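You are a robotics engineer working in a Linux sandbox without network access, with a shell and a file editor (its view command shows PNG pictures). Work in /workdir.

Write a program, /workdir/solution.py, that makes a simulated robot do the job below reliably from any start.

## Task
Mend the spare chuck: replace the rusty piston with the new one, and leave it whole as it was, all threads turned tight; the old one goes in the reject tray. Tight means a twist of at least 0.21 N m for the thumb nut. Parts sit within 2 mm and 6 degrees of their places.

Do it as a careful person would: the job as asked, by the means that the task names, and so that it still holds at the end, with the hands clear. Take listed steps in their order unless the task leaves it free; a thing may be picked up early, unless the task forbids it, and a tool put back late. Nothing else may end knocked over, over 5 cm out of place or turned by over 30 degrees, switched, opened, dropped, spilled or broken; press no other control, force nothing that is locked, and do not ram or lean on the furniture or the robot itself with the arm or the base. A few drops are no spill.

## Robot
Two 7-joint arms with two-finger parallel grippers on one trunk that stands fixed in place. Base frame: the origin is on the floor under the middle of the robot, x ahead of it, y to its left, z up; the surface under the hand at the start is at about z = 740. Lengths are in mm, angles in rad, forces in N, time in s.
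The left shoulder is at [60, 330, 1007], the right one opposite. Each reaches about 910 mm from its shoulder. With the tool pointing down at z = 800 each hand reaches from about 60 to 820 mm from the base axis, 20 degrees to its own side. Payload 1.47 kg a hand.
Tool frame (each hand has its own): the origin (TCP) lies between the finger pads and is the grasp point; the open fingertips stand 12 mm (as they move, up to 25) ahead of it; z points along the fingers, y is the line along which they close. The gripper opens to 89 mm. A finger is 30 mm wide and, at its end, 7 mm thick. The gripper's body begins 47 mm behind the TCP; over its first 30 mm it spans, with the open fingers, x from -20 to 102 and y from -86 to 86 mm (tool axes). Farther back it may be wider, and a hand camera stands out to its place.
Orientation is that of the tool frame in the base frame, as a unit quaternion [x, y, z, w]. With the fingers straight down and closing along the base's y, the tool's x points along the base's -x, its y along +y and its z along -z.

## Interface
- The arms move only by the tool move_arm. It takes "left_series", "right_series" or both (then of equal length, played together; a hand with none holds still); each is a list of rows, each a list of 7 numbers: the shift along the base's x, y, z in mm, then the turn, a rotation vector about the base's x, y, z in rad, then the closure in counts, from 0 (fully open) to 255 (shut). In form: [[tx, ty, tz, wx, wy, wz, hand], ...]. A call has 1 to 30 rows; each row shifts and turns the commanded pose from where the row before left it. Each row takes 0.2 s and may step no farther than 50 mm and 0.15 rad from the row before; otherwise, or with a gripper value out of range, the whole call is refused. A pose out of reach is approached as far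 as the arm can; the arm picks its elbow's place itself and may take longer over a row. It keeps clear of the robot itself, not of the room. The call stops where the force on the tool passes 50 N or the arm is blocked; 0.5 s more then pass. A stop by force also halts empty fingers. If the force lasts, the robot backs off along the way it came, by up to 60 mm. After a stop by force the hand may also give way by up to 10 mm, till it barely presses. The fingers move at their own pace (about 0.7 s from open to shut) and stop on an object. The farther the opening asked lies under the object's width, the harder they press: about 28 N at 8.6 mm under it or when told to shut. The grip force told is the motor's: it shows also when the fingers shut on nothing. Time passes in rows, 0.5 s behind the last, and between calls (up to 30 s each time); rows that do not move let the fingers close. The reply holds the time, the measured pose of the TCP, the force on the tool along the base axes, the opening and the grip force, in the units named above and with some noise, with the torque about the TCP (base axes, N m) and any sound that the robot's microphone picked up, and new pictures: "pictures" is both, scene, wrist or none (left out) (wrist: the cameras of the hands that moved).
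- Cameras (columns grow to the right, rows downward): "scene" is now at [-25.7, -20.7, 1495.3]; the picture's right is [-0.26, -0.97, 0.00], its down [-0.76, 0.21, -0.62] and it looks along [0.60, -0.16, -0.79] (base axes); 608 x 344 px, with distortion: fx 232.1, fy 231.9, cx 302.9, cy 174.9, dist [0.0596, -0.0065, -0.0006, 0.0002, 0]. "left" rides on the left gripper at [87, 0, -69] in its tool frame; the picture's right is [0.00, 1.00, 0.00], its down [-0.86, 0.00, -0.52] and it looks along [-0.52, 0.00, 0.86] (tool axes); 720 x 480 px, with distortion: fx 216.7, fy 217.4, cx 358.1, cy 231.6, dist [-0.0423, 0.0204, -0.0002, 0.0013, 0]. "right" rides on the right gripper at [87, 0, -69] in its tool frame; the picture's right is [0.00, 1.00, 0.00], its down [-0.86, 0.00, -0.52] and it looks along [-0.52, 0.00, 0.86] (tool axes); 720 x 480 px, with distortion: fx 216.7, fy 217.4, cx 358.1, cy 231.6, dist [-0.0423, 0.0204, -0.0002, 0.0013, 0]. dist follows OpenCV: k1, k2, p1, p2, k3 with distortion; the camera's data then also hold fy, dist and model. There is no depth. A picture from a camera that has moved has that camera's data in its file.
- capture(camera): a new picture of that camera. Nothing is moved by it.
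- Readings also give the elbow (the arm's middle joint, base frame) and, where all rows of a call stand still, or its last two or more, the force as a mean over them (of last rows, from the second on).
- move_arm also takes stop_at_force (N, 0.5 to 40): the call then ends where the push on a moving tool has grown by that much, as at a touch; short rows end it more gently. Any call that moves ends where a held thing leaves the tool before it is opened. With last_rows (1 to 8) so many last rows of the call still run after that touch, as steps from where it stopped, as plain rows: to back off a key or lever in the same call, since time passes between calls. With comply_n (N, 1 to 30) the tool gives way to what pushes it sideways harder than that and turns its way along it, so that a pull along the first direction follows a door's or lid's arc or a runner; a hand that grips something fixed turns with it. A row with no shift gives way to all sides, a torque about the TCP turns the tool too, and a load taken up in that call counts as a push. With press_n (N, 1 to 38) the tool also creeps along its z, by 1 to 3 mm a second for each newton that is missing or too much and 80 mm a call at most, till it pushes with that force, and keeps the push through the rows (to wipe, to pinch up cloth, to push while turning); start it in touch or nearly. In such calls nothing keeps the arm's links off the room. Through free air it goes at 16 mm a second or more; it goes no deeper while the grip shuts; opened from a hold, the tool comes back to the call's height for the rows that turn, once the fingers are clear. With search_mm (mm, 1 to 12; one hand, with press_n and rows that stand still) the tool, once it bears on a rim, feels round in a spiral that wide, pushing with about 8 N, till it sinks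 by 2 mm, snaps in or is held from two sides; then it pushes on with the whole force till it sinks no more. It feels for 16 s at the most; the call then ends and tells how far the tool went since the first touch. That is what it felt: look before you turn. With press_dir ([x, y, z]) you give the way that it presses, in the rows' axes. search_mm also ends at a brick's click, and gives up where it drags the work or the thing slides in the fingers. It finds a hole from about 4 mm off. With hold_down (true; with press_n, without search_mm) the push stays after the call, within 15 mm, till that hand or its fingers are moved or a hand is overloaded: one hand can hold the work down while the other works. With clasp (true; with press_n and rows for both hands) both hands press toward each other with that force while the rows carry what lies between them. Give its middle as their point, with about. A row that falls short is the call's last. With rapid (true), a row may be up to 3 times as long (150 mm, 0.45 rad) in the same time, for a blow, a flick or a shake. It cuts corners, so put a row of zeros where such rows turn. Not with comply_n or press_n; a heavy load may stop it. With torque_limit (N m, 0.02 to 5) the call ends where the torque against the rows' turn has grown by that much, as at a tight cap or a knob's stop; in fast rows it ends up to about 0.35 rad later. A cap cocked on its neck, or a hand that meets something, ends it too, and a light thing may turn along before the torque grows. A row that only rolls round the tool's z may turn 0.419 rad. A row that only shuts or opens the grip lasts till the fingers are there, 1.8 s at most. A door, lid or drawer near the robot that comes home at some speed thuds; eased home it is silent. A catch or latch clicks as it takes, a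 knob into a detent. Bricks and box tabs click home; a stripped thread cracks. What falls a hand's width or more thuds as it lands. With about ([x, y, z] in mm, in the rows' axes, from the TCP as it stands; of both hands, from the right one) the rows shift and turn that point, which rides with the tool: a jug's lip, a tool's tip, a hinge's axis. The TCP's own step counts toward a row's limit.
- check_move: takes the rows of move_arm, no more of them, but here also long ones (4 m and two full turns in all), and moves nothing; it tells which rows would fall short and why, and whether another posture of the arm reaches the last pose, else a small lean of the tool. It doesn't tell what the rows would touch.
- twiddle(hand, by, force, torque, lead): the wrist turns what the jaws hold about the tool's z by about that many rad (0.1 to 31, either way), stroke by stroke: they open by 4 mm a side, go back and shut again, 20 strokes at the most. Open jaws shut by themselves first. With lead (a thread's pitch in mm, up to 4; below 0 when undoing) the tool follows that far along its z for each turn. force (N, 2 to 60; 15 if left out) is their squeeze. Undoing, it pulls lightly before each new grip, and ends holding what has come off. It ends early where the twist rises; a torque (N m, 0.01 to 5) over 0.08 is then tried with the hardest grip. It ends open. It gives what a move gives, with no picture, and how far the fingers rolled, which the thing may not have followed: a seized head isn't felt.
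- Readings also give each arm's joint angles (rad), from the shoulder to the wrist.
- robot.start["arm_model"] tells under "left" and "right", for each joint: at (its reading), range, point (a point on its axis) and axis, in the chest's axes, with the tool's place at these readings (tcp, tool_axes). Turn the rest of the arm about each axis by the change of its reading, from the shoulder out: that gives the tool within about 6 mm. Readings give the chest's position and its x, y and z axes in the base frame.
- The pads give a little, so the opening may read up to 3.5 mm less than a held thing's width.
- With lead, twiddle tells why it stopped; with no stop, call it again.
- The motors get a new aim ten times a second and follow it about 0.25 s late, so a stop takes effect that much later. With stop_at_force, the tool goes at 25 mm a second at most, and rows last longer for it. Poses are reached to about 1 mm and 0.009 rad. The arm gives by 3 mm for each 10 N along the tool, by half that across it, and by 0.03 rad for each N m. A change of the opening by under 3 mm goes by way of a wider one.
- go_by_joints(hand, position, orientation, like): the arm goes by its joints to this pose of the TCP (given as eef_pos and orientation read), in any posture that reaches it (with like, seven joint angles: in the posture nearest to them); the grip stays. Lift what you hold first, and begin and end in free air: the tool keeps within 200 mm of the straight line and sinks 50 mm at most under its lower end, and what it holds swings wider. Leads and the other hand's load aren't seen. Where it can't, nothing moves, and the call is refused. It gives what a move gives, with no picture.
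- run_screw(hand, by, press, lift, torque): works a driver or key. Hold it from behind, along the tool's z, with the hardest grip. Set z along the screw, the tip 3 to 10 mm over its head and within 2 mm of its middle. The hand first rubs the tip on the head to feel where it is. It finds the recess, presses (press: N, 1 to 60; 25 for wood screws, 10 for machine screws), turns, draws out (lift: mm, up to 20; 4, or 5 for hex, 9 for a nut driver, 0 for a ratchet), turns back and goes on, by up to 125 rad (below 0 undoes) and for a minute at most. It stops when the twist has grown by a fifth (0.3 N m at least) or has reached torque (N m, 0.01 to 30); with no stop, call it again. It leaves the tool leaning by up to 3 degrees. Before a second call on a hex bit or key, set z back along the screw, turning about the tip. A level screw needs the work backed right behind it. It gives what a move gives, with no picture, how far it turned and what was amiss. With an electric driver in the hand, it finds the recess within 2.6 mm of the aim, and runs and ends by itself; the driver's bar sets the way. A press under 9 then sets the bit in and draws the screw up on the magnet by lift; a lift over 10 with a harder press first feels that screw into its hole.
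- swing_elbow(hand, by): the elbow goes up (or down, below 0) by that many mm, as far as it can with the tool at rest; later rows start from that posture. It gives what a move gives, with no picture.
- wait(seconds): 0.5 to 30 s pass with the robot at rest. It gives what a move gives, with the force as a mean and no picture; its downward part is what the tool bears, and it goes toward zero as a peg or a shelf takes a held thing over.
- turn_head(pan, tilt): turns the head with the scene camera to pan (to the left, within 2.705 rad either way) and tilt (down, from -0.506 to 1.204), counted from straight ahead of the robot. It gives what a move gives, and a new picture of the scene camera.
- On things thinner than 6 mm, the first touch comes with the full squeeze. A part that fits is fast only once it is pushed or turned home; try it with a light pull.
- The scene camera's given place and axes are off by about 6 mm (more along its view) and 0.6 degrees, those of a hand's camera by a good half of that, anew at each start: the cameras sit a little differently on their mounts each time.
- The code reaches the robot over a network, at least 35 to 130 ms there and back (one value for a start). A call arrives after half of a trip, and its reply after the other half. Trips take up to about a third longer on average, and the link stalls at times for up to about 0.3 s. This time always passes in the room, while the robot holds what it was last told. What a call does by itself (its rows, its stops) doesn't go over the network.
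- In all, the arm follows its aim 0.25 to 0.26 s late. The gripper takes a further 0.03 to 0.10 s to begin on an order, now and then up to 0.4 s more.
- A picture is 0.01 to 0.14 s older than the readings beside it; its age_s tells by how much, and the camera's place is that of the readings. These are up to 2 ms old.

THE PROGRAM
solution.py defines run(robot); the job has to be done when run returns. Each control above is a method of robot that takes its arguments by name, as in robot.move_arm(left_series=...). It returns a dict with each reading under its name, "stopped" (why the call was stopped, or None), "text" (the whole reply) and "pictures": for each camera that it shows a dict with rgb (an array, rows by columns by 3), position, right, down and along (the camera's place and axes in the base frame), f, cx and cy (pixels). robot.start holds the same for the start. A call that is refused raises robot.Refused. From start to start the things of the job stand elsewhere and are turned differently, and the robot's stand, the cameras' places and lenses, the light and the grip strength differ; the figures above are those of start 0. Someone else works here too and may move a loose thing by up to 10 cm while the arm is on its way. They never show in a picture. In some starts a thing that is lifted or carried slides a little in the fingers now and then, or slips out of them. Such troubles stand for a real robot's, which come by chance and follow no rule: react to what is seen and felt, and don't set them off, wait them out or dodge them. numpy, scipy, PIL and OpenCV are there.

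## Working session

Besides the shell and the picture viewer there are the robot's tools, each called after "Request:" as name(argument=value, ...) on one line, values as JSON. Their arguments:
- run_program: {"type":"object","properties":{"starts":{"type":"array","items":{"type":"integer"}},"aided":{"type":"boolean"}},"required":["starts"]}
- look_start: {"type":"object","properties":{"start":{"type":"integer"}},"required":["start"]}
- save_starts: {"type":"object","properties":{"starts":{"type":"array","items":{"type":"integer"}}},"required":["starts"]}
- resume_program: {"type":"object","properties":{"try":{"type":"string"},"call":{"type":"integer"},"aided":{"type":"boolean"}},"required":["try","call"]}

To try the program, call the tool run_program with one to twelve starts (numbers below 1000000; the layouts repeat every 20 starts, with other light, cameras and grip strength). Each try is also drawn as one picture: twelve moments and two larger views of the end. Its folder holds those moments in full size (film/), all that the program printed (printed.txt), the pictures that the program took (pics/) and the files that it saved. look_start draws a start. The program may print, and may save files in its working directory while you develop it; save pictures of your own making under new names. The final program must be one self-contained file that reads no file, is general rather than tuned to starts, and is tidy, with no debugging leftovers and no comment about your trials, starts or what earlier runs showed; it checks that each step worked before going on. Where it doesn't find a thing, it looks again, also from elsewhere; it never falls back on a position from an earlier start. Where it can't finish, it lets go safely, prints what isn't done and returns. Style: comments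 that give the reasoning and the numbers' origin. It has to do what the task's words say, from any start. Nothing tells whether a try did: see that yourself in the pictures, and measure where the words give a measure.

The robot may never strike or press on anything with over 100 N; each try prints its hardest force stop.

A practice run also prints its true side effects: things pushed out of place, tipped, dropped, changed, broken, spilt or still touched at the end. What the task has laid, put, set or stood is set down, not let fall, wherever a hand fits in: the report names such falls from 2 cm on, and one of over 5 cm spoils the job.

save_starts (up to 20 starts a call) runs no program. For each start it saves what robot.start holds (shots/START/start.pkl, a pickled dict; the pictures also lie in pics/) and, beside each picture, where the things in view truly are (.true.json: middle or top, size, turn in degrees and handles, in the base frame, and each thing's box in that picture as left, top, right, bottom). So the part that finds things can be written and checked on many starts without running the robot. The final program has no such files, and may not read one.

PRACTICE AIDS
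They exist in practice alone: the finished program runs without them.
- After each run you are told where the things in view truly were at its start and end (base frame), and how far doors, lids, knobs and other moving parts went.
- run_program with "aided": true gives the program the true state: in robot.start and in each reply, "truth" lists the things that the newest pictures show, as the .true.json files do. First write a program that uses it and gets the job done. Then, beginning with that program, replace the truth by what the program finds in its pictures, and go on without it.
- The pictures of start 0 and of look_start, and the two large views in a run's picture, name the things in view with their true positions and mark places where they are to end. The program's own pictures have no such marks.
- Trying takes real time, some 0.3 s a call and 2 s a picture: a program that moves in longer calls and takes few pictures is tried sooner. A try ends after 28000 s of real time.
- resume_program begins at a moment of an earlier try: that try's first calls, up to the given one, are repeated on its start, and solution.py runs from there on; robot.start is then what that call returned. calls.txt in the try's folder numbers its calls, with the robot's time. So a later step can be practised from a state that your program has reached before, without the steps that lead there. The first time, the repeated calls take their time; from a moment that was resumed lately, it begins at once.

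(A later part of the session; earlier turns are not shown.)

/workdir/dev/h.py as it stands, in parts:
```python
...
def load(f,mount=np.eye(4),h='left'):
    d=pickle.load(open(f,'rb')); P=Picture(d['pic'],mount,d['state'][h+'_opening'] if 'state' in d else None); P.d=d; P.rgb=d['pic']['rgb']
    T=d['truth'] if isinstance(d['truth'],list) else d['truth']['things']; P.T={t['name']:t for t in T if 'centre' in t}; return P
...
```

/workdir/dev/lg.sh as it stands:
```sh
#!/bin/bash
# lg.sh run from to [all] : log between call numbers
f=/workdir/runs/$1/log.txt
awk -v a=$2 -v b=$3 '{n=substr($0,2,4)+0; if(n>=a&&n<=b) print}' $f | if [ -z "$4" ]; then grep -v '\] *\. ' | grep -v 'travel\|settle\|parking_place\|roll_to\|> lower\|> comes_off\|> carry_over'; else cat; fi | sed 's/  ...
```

Request:
run_program(starts=[22,25,31,32,33,1,5,10,19,14,15,17], aided=true)

```text
start 22: the program ran to its end; ended at 1252 s after 726 calls; force stops 0; side effects: none; picture: runs/019_start22/film.png
truly, at the start (base frame, mm): new piston middle [359.0, 139.0, 764.0], turned 89.0 degrees; chuck cover middle [560.0, 100.0, 791.0], turned -90.0 degrees; thumb nut middle [560.0, 160.0, 799.0], turned -90.0 degrees; thumb nut middle [560.0, 40.0, 799.0], turned -90.0 degrees; rusty piston middle [560.0, 100.0, 784.0], turned -90.0 degrees; reject tray top [535.0, -150.0, 744.0], turned -90.0 degrees; reject tray middle [535.0, -150.0, 752.0], turned -90.0 degrees; leaflet middle [817.0, 122.0, 873.0], turned -93.0 degrees
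truly, at the end (base frame, mm): new piston middle [560.0, 99.0, 784.0], turned 91.0 degrees; chuck cover middle [560.0, 99.0, 791.0], turned -90.0 degrees; thumb nut middle [560.0, 160.0, 799.0], turned -113.0 degrees; thumb nut middle [560.0, 40.0, 799.0], turned 7.0 degrees; rusty piston middle [535.0, -149.0, 767.0], turned -110.0 degrees; reject tray top [535.0, -150.0, 744.0], turned -90.0 degrees; reject tray middle [535.0, -150.0, 752.0], turned -90.0 degrees; leaflet middle [817.0, 122.0, 873.0], turned -93.0 degrees
Setback: the thumb nut slipped out of the fingers.
Setback: the new piston slipped out of the fingers.
Setback: the spring pack slipped out of the fingers.
Setback: the spring pack needs another grip.
Setback: the spring pack could not be set down quite upright.
Setback: the spring pack needs another grip.
Setback: the spring pack slipped out of the fingers.
Setback: the spring pack slipped out of the fingers.
Setback: the spring pack needs another grip.
Setback: the spring pack could not be set down quite upright.
Setback: the spring pack needs another grip.
Setback: the spring pack slipped out of the fingers.
Setback: the thumb nut needs another grip.
Setback: the thumb nut could not be set down quite upright.
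The chuck is mended and the rusty piston is in the reject tray.

start 25: the program ran to its end; ended at 1455 s after 840 calls; force stops 0; side effects: none; picture: runs/019_start25/film.png
truly, at the start (base frame, mm): new piston middle [683.0, 153.0, 764.0], turned -108.0 degrees; chuck cover middle [610.0, 0.0, 791.0], turned -90.0 degrees; thumb nut middle [610.0, 60.0, 799.0], turned -90.0 degrees; thumb nut middle [610.0, -60.0, 799.0], turned -90.0 degrees; rusty piston middle [610.0, 0.0, 784.0], turned -90.0 degrees; reject tray top [585.0, -250.0, 744.0], turned -90.0 degrees; reject tray middle [585.0, -250.0, 752.0], turned -90.0 degrees
truly, at the end (base frame, mm): new piston middle [610.0, 0.0, 784.0], turned -116.0 degrees; chuck cover middle [610.0, 0.0, 791.0], turned -90.0 degrees; thumb nut middle [610.0, 60.0, 799.0], turned -112.0 degrees; thumb nut middle [610.0, -60.0, 799.0], turned -118.0 degrees; rusty piston middle [570.0, -216.0, 767.0], turned -169.0 degrees; reject tray top [585.0, -250.0, 744.0], turned -90.0 degrees; reject tray middle [585.0, -250.0, 752.0], turned -90.0 degrees; leaflet middle [877.0, -129.0, 873.0], turned -102.0 degrees
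Setback: the rusty piston slipped out of the fingers.
Setback: no hand can get at the rusty piston.
Setback: the rusty piston needs another grip.
Setback: the rusty piston could not be set down quite upright.
Setback: the rusty piston slipped out of the fingers.
Setback: the rusty piston needs another grip.
Setback: the rusty piston could not be set down quite upright.
Setback: the rusty piston needs another grip.
Setback: the rusty piston could not be set down quite upright.
Setback: the rusty piston needs another grip.
Setback: the rusty piston slipped out of the fingers.
Setback: the new piston does not go home.
Setback: the new piston slipped out of the fingers.
Setback: the new piston is not where it was expected.
Setback: the spring pack slipped out of the fingers.
Setback: the spring pack needs another grip.
Setback: the spring pack could not be set down quite upright.
Setback: the spring pack needs another grip.
Setback: the spring pack could not be set down quite upright.
Setback: the thumb nut slipped out of the fingers.
Setback: the thumb nut needs another grip.
The chuck is mended and the rusty piston is in the reject tray.

start 31: the program ran to its end; ended at 1178 s after 645 calls; force stops 0; side effects: none; picture: runs/019_start31/film.png
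truly, at the start (base frame, mm): new piston middle [524.0, 317.0, 764.0], turned -102.0 degrees; chuck cover middle [610.0, 50.0, 791.0], turned -90.0 degrees; thumb nut middle [610.0, 110.0, 799.0], turned -90.0 degrees; thumb nut middle [610.0, -10.0, 799.0], turned -90.0 degrees; rusty piston middle [610.0, 50.0, 784.0], turned -90.0 degrees; reject tray top [585.0, -200.0, 744.0], turned -90.0 degrees; reject tray middle [585.0, -200.0, 752.0], turned -90.0 degrees
truly, at the end (base frame, mm): new piston middle [610.0, 49.0, 784.0], turned -121.0 degrees; chuck cover middle [611.0, 49.0, 791.0], turned -90.0 degrees; thumb nut middle [553.0, 44.0, 755.0], turned 141.0 degrees; thumb nut middle [610.0, -10.0, 799.0], turned 161.0 degrees; rusty piston middle [586.0, -168.0, 767.0], turned -90.0 degrees; reject tray top [585.0, -200.0, 744.0], turned -90.0 degrees; leaflet middle [797.0, 87.0, 873.0], turned -80.0 degrees; reject tray middle [585.0, -200.0, 752.0], turned -90.0 degrees
Setback: the spring pack slipped out of the fingers.
Setback: the fingers met something over the spring pack.
Setback: the spring pack needs another grip.
Setback: the spring pack slipped out of the fingers.
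Setback: the spring pack needs another grip.
Setback: the spring pack slipped out of the fingers.
Setback: the cover slipped out of the fingers.
Setback: the cover slipped out of the fingers.
Setback: the thumb nut slipped out of the fingers.
Setback: no hand can get at the thumb nut.
Setback: the thumb nut is not where it was expected.
Setback: the hand did not get where it was sent.
Setback: the hand did not get where it was sent.
Setback: the hand did not get where it was sent.
Setback: no hand can get at the thumb nut.
^^^^^^^
<run_path>._Abort: no hand can get at the thumb nut

start 32: the program ran to its end; ended at 954 s after 531 calls; force stops 0; side effects: none; picture: runs/019_start32/film.png
truly, at the start (base frame, mm): new piston middle [564.0, 199.0, 764.0], turned 165.0 degrees; chuck cover middle [610.0, 0.0, 791.0], turned -90.0 degrees; thumb nut middle [610.0, 60.0, 799.0], turned -90.0 degrees; thumb nut middle [610.0, -60.0, 799.0], turned -90.0 degrees; rusty piston middle [610.0, 0.0, 784.0], turned -90.0 degrees; reject tray top [585.0, -250.0, 744.0], turned -90.0 degrees; reject tray middle [585.0, -250.0, 752.0], turned -90.0 degrees
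truly, at the end (base frame, mm): new piston middle [610.0, 0.0, 784.0], turned 145.0 degrees; chuck cover middle [611.0, 1.0, 791.0], turned -90.0 degrees; thumb nut middle [610.0, 60.0, 799.0], turned -108.0 degrees; thumb nut middle [610.0, -60.0, 799.0], turned 41.0 degrees; rusty piston middle [584.0, -250.0, 767.0], turned -131.0 degrees; reject tray top [585.0, -250.0, 744.0], turned -90.0 degrees; reject tray middle [585.0, -250.0, 752.0], turned -90.0 degrees; leaflet middle [899.0, 45.0, 873.0], turned -77.0 degrees
Setback: the spring pack slipped out of the fingers.
Setback: the rusty piston slipped out of the fingers.
Setback: the rusty piston needs another grip.
Setback: the rusty piston slipped out of the fingers.
Setback: the rusty piston needs another grip.
Setback: the rusty piston slipped out of the fingers.
Setback: the rusty piston slipped out of the fingers.
The chuck is mended and the rusty piston is in the reject tray.

start 33: the program ran to its end; ended at 1103 s after 623 calls; force stops 0; side effects: none; picture: runs/019_start33/film.png
truly, at the start (base frame, mm): new piston middle [691.0, 215.0, 764.0], turned 92.0 degrees; chuck cover middle [660.0, 50.0, 791.0], turned -90.0 degrees; thumb nut middle [660.0, 110.0, 799.0], turned -90.0 degrees; thumb nut middle [660.0, -10.0, 799.0], turned -90.0 degrees; rusty piston middle [660.0, 50.0, 784.0], turned -90.0 degrees; reject tray top [635.0, -200.0, 744.0], turned -90.0 degrees; reject tray middle [635.0, -200.0, 752.0], turned -90.0 degrees
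truly, at the end (base frame, mm): new piston middle [660.0, 49.0, 784.0], turned 72.0 degrees; chuck cover middle [660.0, 50.0, 791.0], turned -90.0 degrees; thumb nut middle [660.0, 110.0, 799.0], turned 162.0 degrees; thumb nut middle [660.0, -10.0, 799.0], turned -79.0 degrees; rusty piston middle [619.0, -190.0, 767.0], turned 127.0 degrees; reject tray top [638.0, -223.0, 744.0], turned -84.0 degrees; reject tray middle [638.0, -223.0, 752.0], turned -84.0 degrees; leaflet middle [909.0, 53.0, 873.0], turned -82.0 degrees
Setback: the thumb nut slipped out of the fingers.
Setback: the spring pack slipped out of the fingers.
Setback: the spring pack slipped out of the fingers.
Setback: the rusty piston slipped out of the fingers.
Setback: the rusty piston slipped out of the fingers.
Setback: the reject tray is not where it was expected.
Setback: the rusty piston could not be set down quite upright.
Setback: the spring pack needs another grip.
Setback: the spring pack could not be set down quite upright.
The chuck is mended and the rusty piston is in the reject tray.

start 1: the program ran to its end; ended at 996 s after 552 calls; force stops 0; side effects: none; picture: runs/019_start1/film.png
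truly, at the start (base frame, mm): new piston middle [695.0, 162.0, 764.0], turned 148.0 degrees; chuck cover middle [560.0, 50.0, 791.0], turned -90.0 degrees; thumb nut middle [560.0, 110.0, 799.0], turned -90.0 degrees; thumb nut middle [560.0, -10.0, 799.0], turned -90.0 degrees; rusty piston middle [560.0, 50.0, 784.0], turned -90.0 degrees; reject tray top [535.0, -200.0, 744.0], turned -90.0 degrees; reject tray middle [535.0, -200.0, 752.0], turned -90.0 degrees
truly, at the end (base frame, mm): new piston middle [560.0, 50.0, 784.0], turned 138.0 degrees; chuck cover middle [560.0, 50.0, 791.0], turned -90.0 degrees; thumb nut middle [560.0, 110.0, 799.0], turned -98.0 degrees; thumb nut middle [560.0, -10.0, 799.0], turned 142.0 degrees; rusty piston middle [521.0, -201.0, 767.0], turned -110.0 degrees; reject tray top [535.0, -200.0, 744.0], turned -90.0 degrees; reject tray middle [535.0, -200.0, 752.0], turned -90.0 degrees; leaflet middle [863.0, 99.0, 873.0], turned -96.0 degrees
Setback: the thumb nut slipped out of the fingers.
Setback: the cover slipped out of the fingers.
Setback: the cover slipped out of the fingers.
Setback: the spring pack slipped out of the fingers.
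Setback: no hand can get at the spring pack.
Setback: the spring pack slipped out of the fingers.
Setback: the spring pack slipped out of the fingers.
The chuck is mended and the rusty piston is in the reject tray.

start 5: the program ran to its end; ended at 1154 s after 661 calls; force stops 0; side effects: none; picture: runs/019_start5/film.png
truly, at the start (base frame, mm): new piston middle [683.0, 153.0, 764.0], turned -108.0 degrees; chuck cover middle [610.0, 0.0, 791.0], turned -90.0 degrees; thumb nut middle [610.0, 60.0, 799.0], turned -90.0 degrees; thumb nut middle [610.0, -60.0, 799.0], turned -90.0 degrees; rusty piston middle [610.0, 0.0, 784.0], turned -90.0 degrees; reject tray top [585.0, -250.0, 744.0], turned -90.0 degrees; reject tray middle [585.0, -250.0, 752.0], turned -90.0 degrees
truly, at the end (base frame, mm): new piston middle [610.0, 0.0, 784.0], turned -127.0 degrees; chuck cover middle [610.0, -1.0, 791.0], turned -90.0 degrees; thumb nut middle [610.0, 60.0, 799.0], turned -91.0 degrees; thumb nut middle [610.0, -60.0, 799.0], turned 174.0 degrees; rusty piston middle [585.0, -249.0, 767.0], turned -89.0 degrees; reject tray top [585.0, -250.0, 744.0], turned -90.0 degrees; reject tray middle [585.0, -250.0, 752.0], turned -90.0 degrees; leaflet middle [877.0, -129.0, 873.0], turned -102.0 degrees
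Setback: the spring pack slipped out of the fingers.
Setback: the spring pack slipped out of the fingers.
Setback: the rusty piston slipped out of the fingers.
Setback: the rusty piston slipped out of the fingers.
Setback: the rusty piston slipped out of the fingers.
Setback: the new piston slipped out of the fingers.
Setback: the spring pack needs another grip.
Setback: the spring pack could not be set down quite upright.
Setback: the spring pack needs another grip.
Setback: the spring pack could not be set down quite upright.
Setback: the cover slipped out of the fingers.
The chuck is mended and the rusty piston is in the reject tray.

start 10: the program ran to its end; ended at 1148 s after 670 calls; force stops 0; side effects: none; picture: runs/019_start10/film.png
truly, at the start (base frame, mm): new piston middle [470.0, 149.0, 764.0], turned -76.0 degrees; chuck cover middle [560.0, 100.0, 791.0], turned -90.0 degrees; thumb nut middle [560.0, 160.0, 799.0], turned -90.0 degrees; thumb nut middle [560.0, 40.0, 799.0], turned -90.0 degrees; rusty piston middle [560.0, 100.0, 784.0], turned -90.0 degrees; reject tray top [535.0, -150.0, 744.0], turned -90.0 degrees; reject tray middle [535.0, -150.0, 752.0], turned -90.0 degrees
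truly, at the end (base frame, mm): new piston middle [560.0, 100.0, 784.0], turned -76.0 degrees; chuck cover middle [560.0, 100.0, 791.0], turned -90.0 degrees; thumb nut middle [560.0, 160.0, 799.0], turned -133.0 degrees; thumb nut middle [560.0, 40.0, 799.0], turned 96.0 degrees; rusty piston middle [537.0, -151.0, 767.0], turned -110.0 degrees; reject tray top [535.0, -150.0, 744.0], turned -90.0 degrees; reject tray middle [535.0, -150.0, 752.0], turned -90.0 degrees; leaflet middle [845.0, -5.0, 873.0], turned -97.0 degrees
Setback: the cover slipped out of the fingers.
Setback: the rusty piston slipped out of the fingers.
Setback: the spring pack slipped out of the fingers.
Setback: the spring pack needs another grip.
Setback: the spring pack could not be set down quite upright.
Setback: the spring pack needs another grip.
Setback: the thumb nut slipped out of the fingers.
Setback: the thumb nut slipped out of the fingers.
Setback: the thumb nut slipped out of the fingers.
Setback: the thumb nut needs another grip.
Setback: the thumb nut could not be set down quite upright.
Setback: the thumb nut slipped out of the fingers.
The chuck is mended and the rusty piston is in the reject tray.

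start 19: the program ran to its end; ended at 429 s after 206 calls; force stops 0; side effects: none; picture: runs/019_start19/film.png
truly, at the start (base frame, mm): new piston middle [468.0, 101.0, 764.0], turned 20.0 degrees; chuck cover middle [610.0, 50.0, 791.0], turned -90.0 degrees; thumb nut middle [610.0, 110.0, 799.0], turned -90.0 degrees; thumb nut middle [610.0, -10.0, 799.0], turned -90.0 degrees; rusty piston middle [610.0, 50.0, 784.0], turned -90.0 degrees; reject tray top [585.0, -200.0, 744.0], turned -90.0 degrees; reject tray middle [585.0, -200.0, 752.0], turned -90.0 degrees
truly, at the end (base frame, mm): new piston middle [468.0, 101.0, 764.0], turned 20.0 degrees; chuck cover middle [610.0, 50.0, 791.0], turned -90.0 degrees; thumb nut middle [440.0, -91.0, 749.0], turned -118.0 degrees; rusty piston middle [610.0, 50.0, 784.0], turned -90.0 degrees; reject tray top [585.0, -200.0, 744.0], turned -90.0 degrees; reject tray middle [585.0, -200.0, 752.0], turned -90.0 degrees; leaflet middle [899.0, 109.0, 873.0], turned -88.0 degrees
Setback: the thumb nut slipped out of the fingers.
Setback: the thumb nut slipped out of the fingers.
Setback: the cover slipped out of the fingers.
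Setback: no hand can get at the cover.
Setback: no hand can get at the cover.
^^^^^^^^^^^
<run_path>._Abort: no hand can get at the cover

start 14: the program ran to its end; ended at 921 s after 555 calls; force stops 0; side effects: none; picture: runs/019_start14/film.png
truly, at the start (base frame, mm): new piston middle [420.0, 109.0, 764.0], turned -159.0 degrees; chuck cover middle [560.0, -50.0, 791.0], turned -90.0 degrees; thumb nut middle [560.0, 10.0, 799.0], turned -90.0 degrees; thumb nut middle [560.0, -110.0, 799.0], turned -90.0 degrees; rusty piston middle [560.0, -50.0, 784.0], turned -90.0 degrees; reject tray top [535.0, -300.0, 744.0], turned -90.0 degrees; reject tray middle [535.0, -300.0, 752.0], turned -90.0 degrees; leaflet middle [840.0, -179.0, 873.0], turned -75.0 degrees
truly, at the end (base frame, mm): new piston middle [560.0, -50.0, 784.0], turned 172.0 degrees; chuck cover middle [561.0, -49.0, 791.0], turned -90.0 degrees; thumb nut middle [560.0, 10.0, 799.0], turned -122.0 degrees; thumb nut middle [560.0, -110.0, 799.0], turned 119.0 degrees; rusty piston middle [536.0, -298.0, 767.0], turned -110.0 degrees; reject tray top [535.0, -300.0, 744.0], turned -90.0 degrees; reject tray middle [535.0, -300.0, 752.0], turned -90.0 degrees; leaflet middle [840.0, -179.0, 873.0], turned -75.0 degrees
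Setback: the cover slipped out of the fingers.
Setback: the spring pack slipped out of the fingers.
Setback: the spring pack slipped out of the fingers.
Setback: the new piston slipped out of the fingers.
Setback: the spring pack slipped out of the fingers.
The chuck is mended and the rusty piston is in the reject tray.

start 15: the program ran to its end; ended at 784 s after 447 calls; force stops 0; side effects: none; picture: runs/019_start15/film.png
truly, at the start (base frame, mm): new piston middle [431.0, -6.0, 764.0], turned -152.0 degrees; chuck cover middle [560.0, 0.0, 791.0], turned -90.0 degrees; thumb nut middle [560.0, 60.0, 799.0], turned -90.0 degrees; thumb nut middle [560.0, -60.0, 799.0], turned -90.0 degrees; rusty piston middle [560.0, 0.0, 784.0], turned -90.0 degrees; reject tray top [535.0, -250.0, 744.0], turned -90.0 degrees; reject tray middle [535.0, -250.0, 752.0], turned -90.0 degrees
truly, at the end (base frame, mm): new piston middle [560.0, -1.0, 784.0], turned -142.0 degrees; disc spring pack middle [409.0, 4.0, 751.0], turned -15.0 degrees; thumb nut middle [390.0, 141.0, 749.0], turned -168.0 degrees; thumb nut middle [389.0, -140.0, 749.0], turned 173.0 degrees; rusty piston middle [535.0, -215.0, 767.0], turned -10.0 degrees; reject tray top [535.0, -250.0, 744.0], turned -90.0 degrees; reject tray middle [535.0, -250.0, 752.0], turned -90.0 degrees; leaflet middle [816.0, 76.0, 873.0], turned -104.0 degrees
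Setback: the spring pack slipped out of the fingers.
Setback: the spring pack needs another grip.
Setback: the spring pack could not be set down quite upright.
Setback: the spring pack needs another grip.
Setback: the spring pack slipped out of the fingers.
Setback: the spring pack needs another grip.
Setback: the spring pack slipped out of the fingers.
Setback: the spring pack needs another grip.
Setback: the spring pack could not be set down quite upright.
Setback: the hand did not get where it was sent.
Setback: the hand did not get where it was sent.
Setback: the hand did not get where it was sent.
Not done: fit the spring pack; fit the cover; fit the thumb nut; fit the thumb nut; check the finished work.

start 17: the program ran to its end; ended at 736 s after 424 calls; force stops 0; side effects: none; picture: runs/019_start17/film.png
truly, at the start (base frame, mm): new piston middle [453.0, 26.0, 764.0], turned -6.0 degrees; chuck cover middle [610.0, 0.0, 791.0], turned -90.0 degrees; thumb nut middle [610.0, 60.0, 799.0], turned -90.0 degrees; thumb nut middle [610.0, -60.0, 799.0], turned -90.0 degrees; rusty piston middle [610.0, 0.0, 784.0], turned -90.0 degrees; reject tray top [585.0, -250.0, 744.0], turned -90.0 degrees; reject tray middle [585.0, -250.0, 752.0], turned -90.0 degrees
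truly, at the end (base frame, mm): new piston middle [610.0, -1.0, 784.0], turned -6.0 degrees; chuck cover middle [610.0, -1.0, 791.0], turned -90.0 degrees; thumb nut middle [610.0, 60.0, 799.0], turned 152.0 degrees; thumb nut middle [610.0, -60.0, 799.0], turned -123.0 degrees; rusty piston middle [571.0, -218.0, 767.0], turned 160.0 degrees; reject tray top [585.0, -250.0, 744.0], turned -90.0 degrees; reject tray middle [585.0, -250.0, 752.0], turned -90.0 degrees
Setback: the spring pack slipped out of the fingers.
The chuck is mended and the rusty piston is in the reject tray.
```

```bash
cd /workdir; for r in 31 19 15; do echo == $r; grep "FIT.* \[pic[0-9]*,\|SETBACK\|FORCED\|choose_grip" runs/019_start$r/log.txt | sed 's/  */ /g' | cut -c1-215 | tail -$([ $r = 15 ] && echo 34 || echo 14); done
```

```text
== 31
[ 568 976.1] SETBACK no hand can get at the thumb nut
[ 582 1013.8] FIT126 thumb nut [pic129,pic130,pic131] 22 score 0.50 (802.4,-140.3,756.2 tilt 98.7 yaw 82.0) | rusty pis err [218.4 37. -12.3] tilt 0
[ 582 1013.8] < choose_grip [left,right] thumb nut [(609.4,109.6,790.0 tilt 0.0 yaw 90.1)..36] = [right,(802.4,-140.3,756.2 tilt 98.7 yaw -50.7),(-18.1,0.0,4.7 tilt 65.4 yaw 0.0)] cpu 4.5
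[ 602 1077.2] SETBACK the thumb nut is not where it was expected
[ 605 1080.5] SETBACK the hand did not get where it was sent
[ 608 1083.0] SETBACK the hand did not get where it was sent
[ 611 1087.5] SETBACK the hand did not get where it was sent
[ 625 1113.8] FIT143 thumb nut [pic143,pic144,pic145] 22 score 0.30 (808.2,-120.7,751.9 tilt 84.8 yaw 86.1) | rusty pis err [222.8 37.8 -14.2] tilt 0
[ 631 1126.2] FIT144 thumb nut [pic146,pic147,pic148] 22 score 0.61 (560.5,50.8,754.3 tilt 91.2 yaw 47.9) | thumb nut err [ 1.5 -0.6 -0.9] tilt 90
[ 631 1126.2] SETBACK no hand can get at the thumb nut
[ 645 1177.6] FIT145 thumb nut [pic152,pic153,pic154] 22 score 0.58 (560.5,50.6,754.9 tilt 91.9 yaw 47.9) | thumb nut err [ 1.5 -0.8 -0.4] tilt 90
[ 645 1177.6] SETBACK no hand can get at the thumb nut
 arm, part.pose, grip = choose_grip(bench, self.arms, part, places)
 File "solution.py", line 982, in choose_grip
== 19
[ 131 283.3] FORCED DROP thumb nut row 5 [-139.82 170.15 28.22]
[ 134 288.2] SETBACK the thumb nut slipped out of the fingers
[ 148 313.9] FIT30 thumb nut [pic28,pic29,pic30] 23 score 0.64 (440.3,-90.3,740.0 tilt 0.0 yaw 0.0) | thumb nut err [0.3 0.7 0.5] tilt 0
[ 148 313.9] < choose_grip [left,right] cover [(370.0,50.0,740.0 tilt 0.0 yaw 90.0),(370.0,50.0,740.0 tilt 0.0 yaw -90.0)] = [left,(609.9,50.2,780.0 tilt 0.0 yaw -90.0),(-0.0,0.0,24.2 tilt 180.0 yaw 180.0)] 
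[ 161 332.7] FORCED DROP cover row 0 [ 0.63 -0.4 85. ]
[ 164 336.6] SETBACK the cover slipped out of the fingers
[ 178 362.2] FIT33 cover [pic36,pic37,pic38] 14 score 0.68 (609.9,50.6,788.8 tilt 180.0 yaw 89.9) | rusty pis err [-0.1 0.6 -6.5] tilt 0
[ 178 362.2] SETBACK no hand can get at the cover
[ 192 395.4] FIT34 cover [pic42,pic43,pic44] 14 score 0.71 (609.8,50.6,788.4 tilt 180.0 yaw 90.0) | rusty pis err [-0.2 0.6 -6.9] tilt 0
[ 192 395.4] SETBACK no hand can get at the cover
[ 206 429.4] FIT35 cover [pic48,pic49,pic50] 14 score 0.69 (609.8,50.7,788.7 tilt 180.0 yaw 89.9) | rusty pis err [-0.2 0.7 -6.6] tilt 0
[ 206 429.4] SETBACK no hand can get at the cover
 arm, part.pose, grip = choose_grip(bench, self.arms, part, places)
 File "solution.py", line 982, in choose_grip
== 15
[ 74 162.3] < choose_grip [left,right] thumb nut [(390.0,-140.0,740.0 tilt 0.0 yaw 90.0)..36] = [left,(559.7,-60.5,790.0 tilt 0.0 yaw -90.0),(-0.0,0.0,28.9 tilt 180.0 yaw 180.0)] 
[ 125 267.2] < choose_grip [left,right] cover [(470.0,220.0,740.0 tilt 0.0 yaw 90.0),(470.0,220.0,740.0 tilt 0.0 yaw -90.0)] = [left,(559.7,-0.5,780.0 tilt 0.0 yaw -90.0),(-0.0,0.0,24.2 tilt 180.0 yaw 180.0)] 
[ 140 294.6] < choose_grip [left,right] spring pack [(360.0,30.0,740.0 tilt 0.0 yaw 90.0)..36] = [left,(559.7,-0.5,772.0 tilt 0.0 yaw -90.0),(-0.0,0.0,35.7 tilt 180.0 yaw 180.0)] 
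[ 161 326.8] < choose_grip [left,right] rusty piston [(534.3,-250.5,744.0 tilt 0.0 yaw 90.0)..324] = [left,(559.7,-0.5,760.0 tilt 0.0 yaw -90.0),(-1.6,0.0,51.3 tilt 174.3 yaw 180.0)] 
[ 178 357.0] < choose_grip [left,right] new piston [(559.7,-0.5,760.0 tilt 0.0 yaw 90.0)..36] = [left,(430.2,-6.0,740.0 tilt 0.0 yaw 10.0),(-0.0,0.0,48.4 tilt 180.0 yaw 180.0)] 
[ 200 387.4] < choose_grip [left,right] spring pack [(559.7,-0.5,772.0 tilt 0.0 yaw 90.0)..36] = [left,(360.2,28.1,740.0 tilt 0.0 yaw 10.0),(-0.0,0.0,35.7 tilt 180.0 yaw 180.0)] 
[ 213 404.1] FORCED DROP spring pack row 15 [ 2.65 18.2 85. ]
[ 216 411.2] SETBACK the spring pack slipped out of the fingers
[ 230 434.4] FIT69 spring pack [pic39,pic40,pic41] 121 score 0.33 (559.6,2.3,769.4 tilt 34.4 yaw 13.1) | new pisto err [-0.8 -2.9 -5.5] tilt 0
[ 236 455.3] FIT70 spring pack [pic42,pic43,pic44] 14 score 0.69 (371.5,14.3,762.0 tilt 180.0 yaw -0.0) | disc spri err [-0.5 -0.7 -0. ] tilt 0
[ 238 455.3] < choose_grip [left,right] spring pack [(559.7,-0.5,772.0 tilt 0.0 yaw 90.0)..36] = [left,(371.5,14.3,762.0 tilt 180.0 yaw -170.0),(-5.8,0.0,-8.1 tilt 42.5 yaw 0.0)] cpu 11.1
[ 246 480.2] SETBACK the spring pack needs another grip
[ 254 494.0] SETBACK the spring pack could not be set down quite upright
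[ 268 516.6] FIT78 spring pack [pic51,pic52,pic53] 13 score 0.69 (428.0,-9.5,756.8 tilt 89.9 yaw -176.2) | disc spri err [ 0.2 -0.4 -0.1] tilt 90
[ 275 516.6] < choose_grip [left,right] spring pack [(559.7,-0.5,772.0 tilt 0.0 yaw 90.0)..36] = [left,(428.0,-9.5,756.8 tilt 89.9 yaw -176.2),(-11.1,0.0,32.3 tilt 145.6 yaw 180.0)] 
[ 290 541.7] SETBACK the spring pack needs another grip
[ 299 559.0] < choose_grip [left,right] spring pack [(559.7,-0.5,772.0 tilt 0.0 yaw 90.0)..36] = [left,(399.8,41.2,740.0 tilt 0.0 yaw -96.2),(-0.0,0.0,35.7 tilt 180.0 yaw 180.0)] 
[ 312 575.8] FORCED DROP spring pack row 13 [ 4.63 17.88 85. ]
[ 315 582.7] SETBACK the spring pack slipped out of the fingers
[ 329 607.9] FIT89 spring pack [pic63,pic64,pic65] 121 score 0.32 (565.3,-4.9,776.0 tilt 48.7 yaw -96.5) | new pisto err [-1.6 0.6 -0.7] tilt 0
[ 335 629.3] FIT90 spring pack [pic66,pic67,pic68] 13 score 0.71 (432.4,54.7,756.5 tilt 89.7 yaw 79.8) | disc spri err [ 0.3 0.1 -0.4] tilt 90
[ 360 629.3] < choose_grip [left,right] spring pack [(559.7,-0.5,772.0 tilt 0.0 yaw 90.0)..36] = [left,(432.4,54.7,756.5 tilt 89.7 yaw 79.8),(14.4,0.0,30.0 tilt 122.7 yaw 180.0)] 
[ 373 650.7] SETBACK the spring pack needs another grip
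[ 382 666.3] < choose_grip [left,right] spring pack [(559.7,-0.5,772.0 tilt 0.0 yaw 90.0)..36] = [left,(410.8,0.5,740.0 tilt 0.0 yaw -100.2),(-0.0,0.0,35.7 tilt 180.0 yaw 180.0)] 
[ 395 683.1] FORCED DROP spring pack row 12 [ 0.23 18.73 85. ]
[ 398 689.5] SETBACK the spring pack slipped out of the fingers
[ 412 714.7] FIT101 spring pack [pic78,pic79,pic80] 121 score 0.33 (562.8,-12.2,773.8 tilt 66.5 yaw -120.0) | new pisto err [-3.1 -3.1 -5.8] tilt 0
[ 418 736.8] FIT102 spring pack [pic81,pic82,pic83] 13 score 0.74 (431.0,120.9,756.7 tilt 90.7 yaw -173.8) | disc spri err [-0.3 -0.6 -0.4] tilt 90
[ 419 736.8] < choose_grip [left,right] spring pack [(559.7,-0.5,772.0 tilt 0.0 yaw 90.0)..36] = [left,(431.0,120.9,756.7 tilt 90.7 yaw -73.1),(19.6,0.0,17.4 tilt 94.1 yaw 180.0)] cpu 4.8
[ 426 755.2] SETBACK the spring pack needs another grip
[ 434 769.4] SETBACK the spring pack could not be set down quite upright
[ 437 774.7] SETBACK the hand did not get where it was sent
[ 440 777.5] SETBACK the hand did not get where it was sent
[ 443 780.4] SETBACK the hand did not get where it was sent
```

```bash
cd /workdir && grep "TRAY\|tray\|SETBACK\|FORCED" runs/019_start33/log.txt | sed 's/  */ /g' | cut -c1-180 | sed -n 7,26p
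```

```text
[ 210 405.8] FORCED DROP spring pack row 8 [ -0.86 6.57 101.43]
[ 213 411.6] SETBACK the spring pack slipped out of the fingers
[ 246 475.9] FORCED DROP rusty piston row 13 [-116.66 24.31 80.04]
[ 249 482.5] SETBACK the rusty piston slipped out of the fingers
[ 277 545.0] FORCED DROP rusty piston row 4 [-268.85 96.68 55. ]
[ 280 550.1] SETBACK the rusty piston slipped out of the fingers
[ 309 597.7] FIT61 TRAY 1 [pic70] 1 score 0.20 (635.4,-202.6,740.0 tilt 0.0 yaw 91.4) moved [-3.04 0.06 0. ] | reject tr err [-2.6 20.4 0.3] tilt 0
[ 309 597.7] SETBACK the reject tray is not where it was expected
[ 316 613.0] > search reject tray
[ 322 622.0] < sightings reject tray [pic73,pic74,pic75] = [(645.0,-225.0,740.0 tilt 0.0 yaw 95.0)] 
[ 328 633.2] < sightings reject tray [pic76,pic77,pic78] = [(642.5,-227.5,740.0 tilt 0.0 yaw 95.0)] 
[ 328 633.2] < recognise reject tray [pic76,pic77,pic78] (645.0,-225.0,740.0 tilt 0.0 yaw 95.0) = True 
[ 328 633.2] FIT68 reject tray [pic76,pic77,pic78] 3 score 0.70 (637.7,-221.9,741.3 tilt 1.0 yaw 95.9) | reject tr err [-0.5 1.1 1.5] tilt 0
[ 343 656.2] FIT71 TRAY 1 [pic81] 1 score 0.62 (637.3,-221.2,741.8 tilt 1.0 yaw 96.0) moved [0.8 0.31 0.59] | reject tr err [-0.9 1.9 2.1] tilt 0
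[ 348 665.2] SETBACK the rusty piston could not be set down quite upright
[ 415 753.4] SETBACK the spring pack needs another grip
[ 423 769.0] SETBACK the spring pack could not be set down quite upright
[ 623 1103.1] FIT133 TRAY 1 [pic117,pic118,pic119] 1 score 0.65 (638.0,-222.1,740.2 tilt 1.0 yaw 96.3) moved [-0.96 -0.55 -1.69] | reject tr err [-0.2 0.9 0.4] tilt 0
```

```bash
cd /workdir && W=330 dev/lg.sh 019_start15 427 440 all | grep '\. [lr]\|travel'; echo; W=330 dev/lg.sh 019_start31 600 614 all | grep '\. [lr]\|travel'
```

```text
[ 428 755.2] > travel (406.4,13.2,819.0 tilt 122.7 yaw -73.0)
[ 429 760.4] . l 22 [ -42.52 -108.36 43.5 -1.24 -0.31 -1.42] -> [407.9, 14.6, 820.0] F [-0.2, 0.2, -0.9] M [0.02, 0.0, 0.0] op 32.6 27.4 J7 -2.688 [ 0.7 0.2 -0.1] 
[ 430 761.4] . l 2 [0. 0. 0. 0. 0. 0.] {'pictures': 'wrist'} -> [407.6, 14.4, 819.8] F [0.09, 0.15, -0.59] M [0.0, 0.01, -0.01] op 32.6 27.9 J7 -2.686 [ 0.7 0.2 -0.1] 
[ 431 765.4] . l 22 [ 0. 0. -58.09 0. 0. 0. ] {'stop_at_force': 5} -> [407.9, 13.6, 771.9] F [-0.3, 0.7, 1.9] M [-0.03, -0.02, 0.01] op 32.6 28.0 J7 -2.817 [ 0.7 0.3 -0.2] stopped in row 17 (left hand): the force on the tool changed by as much as was asked; the commanded pose now lies on the row's line, as far along as t 
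[ 432 766.4] . l 1 [0. 0. 0. 0. 0. 0.] -> [406.7, 13.9, 771.9] F [0.12, -0.08, 0.05] M [0.0, -0.03, -0.01] op 46.6 0.0 J7 -2.805 [ 0.7 0.3 -0.2] 
[ 433 768.2] . l 6 [ 0. 0. 80.1 0. 0. 0. ] -> [406.8, 13.7, 850.4] F [0.1, -0.2, 0.3] M [0.0, -0.02, 0.01] op 46.6 0.0 J7 -2.578 [ 0.7 0.1 -0.2] 
[ 434 769.4] . l 1 [0. 0. 0. 0. 0. 0.] -> [406.8, 13.6, 850.7] F [0.27, -0.07, -0.04] M [-0.03, 0.0, 0.02] op 88.7 0.1 J7 -2.576 [ 0.7 0.1 -0.2] 
[ 435 770.2] . l 1 [0. 0. 1.3 0. 0. 0. ] -> [407.1, 14.5, 851.9] F [0.3, -0.2, -0.1] M [-0.02, 0.06, -0.01] op 88.7 0.0 J7 -2.573 [ 0.7 0. -0.2] 
[ 436 771.0] . l 1 [0. 0. 0. 0. 0. 0.] -> [407.0, 14.4, 851.8] F [-0.2, 0.19, 0.11] M [-0.01, -0.02, -0.02] op 88.7 0.1 J7 -2.573 [ 0.7 0. -0.2] 
[ 436 771.0] > travel (338.5,135.0,980.0 tilt 180.0 yaw -175.4)
[ 437 774.7] . l 17 [-68.54 120.65 128.2 1.41 -1.2 -0.93] -> [406.9, 14.1, 853.6] F [0.1, 0.6, -0.6] M [-0.02, 0.01, 0.01] op 88.7 0.0 J7 -3.067 [ 2.1 1.6 -1.5] 
[ 438 775.5] . l 1 [0. 0. 0. 0. 0. 0.] -> [407.0, 14.0, 853.5] F [0.14, -0.01, -0.11] M [-0.01, 0.0, 0.0] op 88.7 0.1 J7 -3.067 [ 2.1 1.6 -1.5] 
[ 439 776.3] . l 1 [0. 0. 0. 0. 0. 0.] -> [407.0, 14.1, 853.5] F [0.07, -0.06, 0.04] M [-0.01, 0.0, -0.02] op 88.7 0.0 J7 -3.067 [ 2.1 1.6 -1.5] 
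[ 439 776.3] > travel (338.5,135.0,980.0 tilt 180.0 yaw -175.4)
[ 440 777.5] . l 14 [-68.54 120.95 126.5 1.09 -0.14 -0.21] -> [407.0, 14.1, 853.5] F [-1.0, 0.0, 0.1] M [0.0, -0.03, -0.02] op 88.7 0.1 J7 -3.067 [ 2.1 1.6 -1.5] 

[ 600 1057.4] . r 2 [0. 0. 0. 0. 0. 0.] {'pictures': 'wrist'} -> [608.3, -1.2, 860.1] F [0.2, -0.14, 0.1] M [-0.04, 0.02, 0.0] op 88.7 0.1 J7 1.752 [ 1.2 1. -1.1] 
[ 600 1057.4] > travel (801.5,-133.5,852.0 tilt 161.2 yaw -97.3)
[ 601 1076.2] . r 13 [ 193.25 -132.31 -8.1 0.25 -0.21 -0.07] -> [802.3, -133.2, 852.5] F [-0.3, -0.6, 0.7] M [0.0, 0.03, 0.0] op 88.7 0.1 J7 1.588 [ 0.6 1.2 -0.9] 
[ 602 1077.2] . r 2 [0. 0. 0. 0. 0. 0.] {'pictures': 'wrist'} -> [802.2, -133.2, 852.2] F [0.2, -0.03, 0.12] M [0.04, 0.02, 0.0] op 88.7 0.2 J7 1.59 [ 0.6 1.2 -0.9] 
[ 603 1078.0] . r 1 [0. 0. 0. 0. 0. 0.] -> [802.2, -133.1, 852.2] F [0.34, 0.03, -0.02] M [0.0, -0.02, 0.01] op 88.7 0.1 J7 1.59 [ 0.6 1.2 -0.9] 
[ 604 1078.8] . r 1 [0. 0. 0. 0. 0. 0.] -> [802.2, -133.2, 852.2] F [0.15, 0.18, -0.29] M [0.01, -0.01, -0.02] op 88.7 0.1 J7 1.59 [ 0.6 1.2 -0.9] 
[ 604 1078.8] > travel (700.3,-274.3,980.0 tilt 180.0 yaw 145.3)
[ 605 1080.5] . r 24 [-101.86 -141.05 127.8 -1.18 -0.81 4.03] -> [799.3, -134.3, 960.1] F [0.1, 1.0, 0.5] M [0.02, 0.0, 0.0] op 88.7 0.0 J7 1.792 [ 0.3 1.2 -0.9] 
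[ 606 1081.3] . r 1 [0. 0. 0. 0. 0. 0.] -> [799.2, -133.9, 960.3] F [0.2, -0.17, -0.16] M [0.01, 0.03, 0.0] op 88.7 0.1 J7 1.791 [ 0.3 1.2 -0.9] 
[ 607 1082.0] . r 1 [0. 0. 0. 0. 0. 0.] -> [799.2, -133.8, 960.3] F [-0.39, 0.03, -0.05] M [0.01, 0.01, 0.01] op 88.7 0.1 J7 1.791 [ 0.3 1.2 -0.9] 
[ 607 1082.0] > travel (700.3,-274.3,980.0 tilt 180.0 yaw 145.3)
[ 608 1083.0] . r 21 [ -98.86 -140.45 19.7 -1.19 -0.81 4.03] -> [798.7, -134.9, 963.1] F [0.5, 0.0, -0.5] M [0.02, -0.03, 0.0] op 88.7 0.1 J7 1.787 [ 0.3 1.2 -0.9] 
[ 609 1083.7] . r 1 [0. 0. 0. 0. 0. 0.] -> [798.8, -135.0, 963.2] F [-0.09, 0.06, -0.05] M [-0.02, 0.0, 0.01] op 88.7 0.2 J7 1.787 [ 0.3 1.2 -0.9] 
[ 610 1084.5] . r 1 [0. 0. 0. 0. 0. 0.] -> [798.8, -135.0, 963.2] F [0.29, -0.29, 0.17] M [-0.01, -0.02, -0.03] op 88.7 0.1 J7 1.787 [ 0.3 1.2 -0.9] 
[ 610 1084.5] > travel (700.3,-274.3,980.0 tilt 180.0 yaw 145.3)
[ 611 1087.5] . r 20 [ -98.46 -139.25 16.8 -1.2 -0.81 4.03] -> [796.6, -135.5, 979.0] F [0.0, -0.5, 0.1] M [-0.04, -0.03, -0.01] op 88.7 0.1 J7 1.738 [ 0.3 1.2 -0.9] 
[ 612 1088.3] . r 1 [0. 0. 0. 0. 0. 0.] -> [796.5, -135.2, 979.1] F [0.24, 0.05, -0.17] M [-0.01, -0.01, 0.02] op 88.7 0.1 J7 1.738 [ 0.3 1.2 -0.9] 
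[ 613 1089.1] . r 1 [0. 0. 0. 0. 0. 0.] -> [796.5, -135.2, 979.0] F [-0.23, -0.2, 0.0] M [0.01, 0.02, 0.02] op 88.7 0.0 J7 1.738 [ 0.3 1.2 -0.9] 
[ 613 1089.1] > travel (700.3,-274.3,980.0 tilt 180.0 yaw 145.3)
[ 614 1093.6] . r 19 [ -96.16 -139.05 1. -1.22 -0.8 3.96] -> [700.0, -275.3, 980.3] F [0.0, 1.5, 0.5] M [-0.01, 0.02, -0.01] op 88.7 0.0 J7 -2.656 [ 0.5 0.7 -0.7] 
```

```bash
cd /workdir && python3 - <<'E'
import pickle
for n in range(60,72):
    d=pickle.load(open(f'runs/019_start33/p{n}.pkl','rb')); print(n,d['call'],[(t['name'][:6],t['centre'],t['yaw'],t['tilt']) for t in d['truth'] or [] if 'centre' in t and t['name'][0]=='r'])
E
W=250 dev/lg.sh 019_start33 294 309 all | grep '\. [lr]\|choose'; PAD=70 python3 dev/vf.py 019_start31 126 144
```

```text
60 271 [('rusty ', [549.0, -233.0, 764.0], -101.0, 0), ('reject', [638.0, -223.0, 752.0], -84.0, 0)]
61 277 [('rusty ', [550.0, -233.0, 764.0], -101.0, 0), ('reject', [638.0, -223.0, 752.0], -84.0, 0)]
62 284 [('rusty ', [551.0, -239.0, 764.0], -99.0, 0), ('reject', [638.0, -223.0, 752.0], -84.0, 0)]
63 286 [('rusty ', [551.0, -239.0, 764.0], -99.0, 0), ('reject', [638.0, -223.0, 752.0], -84.0, 0)]
64 288 [('rusty ', [551.0, -239.0, 764.0], -99.0, 0), ('reject', [638.0, -223.0, 752.0], -84.0, 0)]
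65 290 [('rusty ', [551.0, -239.0, 764.0], -99.0, 0), ('reject', [638.0, -223.0, 752.0], -84.0, 0)]
66 292 [('rusty ', [551.0, -239.0, 764.0], -99.0, 0), ('reject', [638.0, -223.0, 752.0], -84.0, 0)]
67 294 [('rusty ', [551.0, -239.0, 764.0], -99.0, 0), ('reject', [638.0, -223.0, 752.0], -84.0, 0)]
68 296 [('rusty ', [551.0, -239.0, 764.0], -99.0, 0), ('reject', [638.0, -223.0, 752.0], -84.0, 0)]
69 307 [('rusty ', [551.0, -239.0, 764.0], -99.0, 0), ('reject', [638.0, -223.0, 752.0], -84.0, 0)]
70 309 [('rusty ', [620.0, -164.0, 818.0], -139.0, 0), ('reject', [638.0, -223.0, 752.0], -84.0, 0)]
71 311 [('rusty ', [519.0, 50.0, 818.0], 131.0, 0), ('reject', [638.0, -223.0, 752.0], -84.0, 0)]
[ 294 573.4] . l 2 [0. 0. 0. 0. 0. 0.] {'pictures': 'wrist'} -> [502.2, -181.2, 860.1] F [-0.1, 0.18, -0.09] M [-0.06, -0.02, -0.02] op 88.9 0.1 J7 2.18 [ 0.9 0.8 -0.1] 
[ 294 573.4] < choose_grip [left,right] rusty piston [(635.5,-199.6,744.0 tilt 0.0 yaw 90.0)..324] = [left,(551.4,-238.7,740.0 tilt 0.0 yaw 150.0),(3.3,0.0,51.0 tilt 168.5 yaw 180.0)] 
[ 295 578.9] . l 10 [ 46.34 -55.89 -8.1 -0.1 -0.17 -1.87] -> [548.5, -236.8, 852.5] F [0.8, 0.5, 0.4] M [-0.02, 0.02, 0.01] op 88.9 0.2 J7 0.463 [0.8 1. 0.2] 
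[ 296 579.9] . l 2 [0. 0. 0. 0. 0. 0.] {'pictures': 'wrist'} -> [548.4, -236.7, 852.4] F [-0.26, -0.31, 0.15] M [0.01, 0.0, 0.0] op 88.9 0.1 J7 0.464 [0.8 1. 0.2] 
[ 297 581.4] . l 1 [0. 0. 0. 0. 0. 0.] -> [548.4, -236.7, 852.4] F [0.14, -0.14, 0.05] M [0.01, -0.02, 0.01] op 27.5 0.1 J7 0.464 [0.8 1. 0.2] 
[ 298 582.4] . l 1 [-0.14 -0.81 0. -0. 0. -0. ] -> [547.8, -237.5, 852.1] F [-0.8, 0.6, 0.4] M [-0.01, -0.01, -0.03] op 27.5 0.1 J7 0.459 [0.8 1. 0.2] 
[ 299 585.5] . l 13 [ 0. 0. -61.05 0. 0. 0. ] {'stop_at_force': 5} -> [547.5, -237.3, 790.2] F [1.0, 0.0, -0.1] M [-0.02, -0.01, 0.03] op 27.5 0.1 J7 0.476 [0.8 1.1 0.2] 
[ 300 586.4] . l 1 [ 0.53 -0.14 0.59 0. -0. 0. ] -> [547.6, -237.2, 791.4] F [0.5, 0.4, 0.5] M [0.01, -0.02, 0.02] op 27.5 0.2 J7 0.476 [0.8 1.1 0.2] 
[ 301 587.1] . l 1 [ 0.46 -0.21 -0.25 0. -0. 0. ] -> [548.9, -238.4, 791.7] F [-0.4, 0.4, -0.7] M [-0.01, -0.02, 0.0] op 27.5 0.1 J7 0.475 [0.8 1.1 0.2] 
[ 302 588.0] . l 1 [-0.45 0.63 -0.46 0. -0. 0. ] -> [548.7, -236.9, 790.2] F [-0.5, 0.3, 0.3] M [0.02, 0.01, 0.02] op 27.5 0.0 J7 0.475 [0.8 1.1 0.2] 
[ 303 589.0] . l 1 [-0.31 -0.42 0.59 0. -0. 0. ] -> [548.1, -238.1, 792.0] F [-0.4, -0.2, -0.9] M [-0.01, -0.03, -0.02] op 27.5 0.1 J7 0.482 [0.8 1.1 0.2] 
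[ 304 589.8] . l 1 [ 0.11 0.42 -0.67 -0. 0. 0. ] -> [548.4, -237.1, 791.4] F [-0.1, -0.4, 0.5] M [-0.01, 0.06, 0.02] op 27.5 0.0 J7 0.482 [0.8 1.1 0.2] 
[ 305 590.6] . l 1 [-0.1 -0.28 -0.25 0. 0. -0. ] -> [548.9, -237.9, 791.0] F [0.0, -0.8, 0.2] M [0.02, 0.01, 0.01] op 27.5 0.0 J7 0.475 [0.8 1.1 0.2] 
[ 306 591.8] . l 1 [0. 0. 0. 0. 0. 0.] -> [548.7, -238.1, 790.9] F [0.16, 0.31, -0.15] M [0.01, 0.01, -0.03] op 14.0 27.9 J7 0.475 [0.8 1.1 0.2] 
[ 307 592.8] . l 2 [0. 0. 0. 0. 0. 0.] {'pictures': 'wrist'} -> [548.7, -238.1, 790.9] F [-0.22, -0.09, -0.21] M [0.01, 0.04, 0.0] op 14.0 27.6 J7 0.475 [0.8 1.1 0.2] 
[ 308 596.8] . l 15 [70.48 75.42 55. 0.04 0.04 -0.7 ] -> [618.6, -161.8, 845.5] F [-0.1, -0.03, -1.76] M [0.04, 0.0, 0.0] op 14.0 28.4 J7 -0.433 [0.5 1.1 0.4] 
[ 309 597.7] . l 2 [0. 0. 0. 0. 0. 0.] {'pictures': 'wrist'} -> [618.6, -161.9, 845.6] F [0.08, -0.01, -1.73] M [0.0, 0.05, 0.02] op 14.0 27.8 J7 -0.433 [0.5 1.1 0.4] 
126 [ 804.36 -131.01  754.71] 98.7 | truth rusty piston [586.0, -168.0, 767.0] 0 [744.0, 791.0]
144 [554.47  43.41 754.15] 91.2 | truth thumb nut [553.0, 44.0, 755.0] 90 [734.0, 776.0]
```

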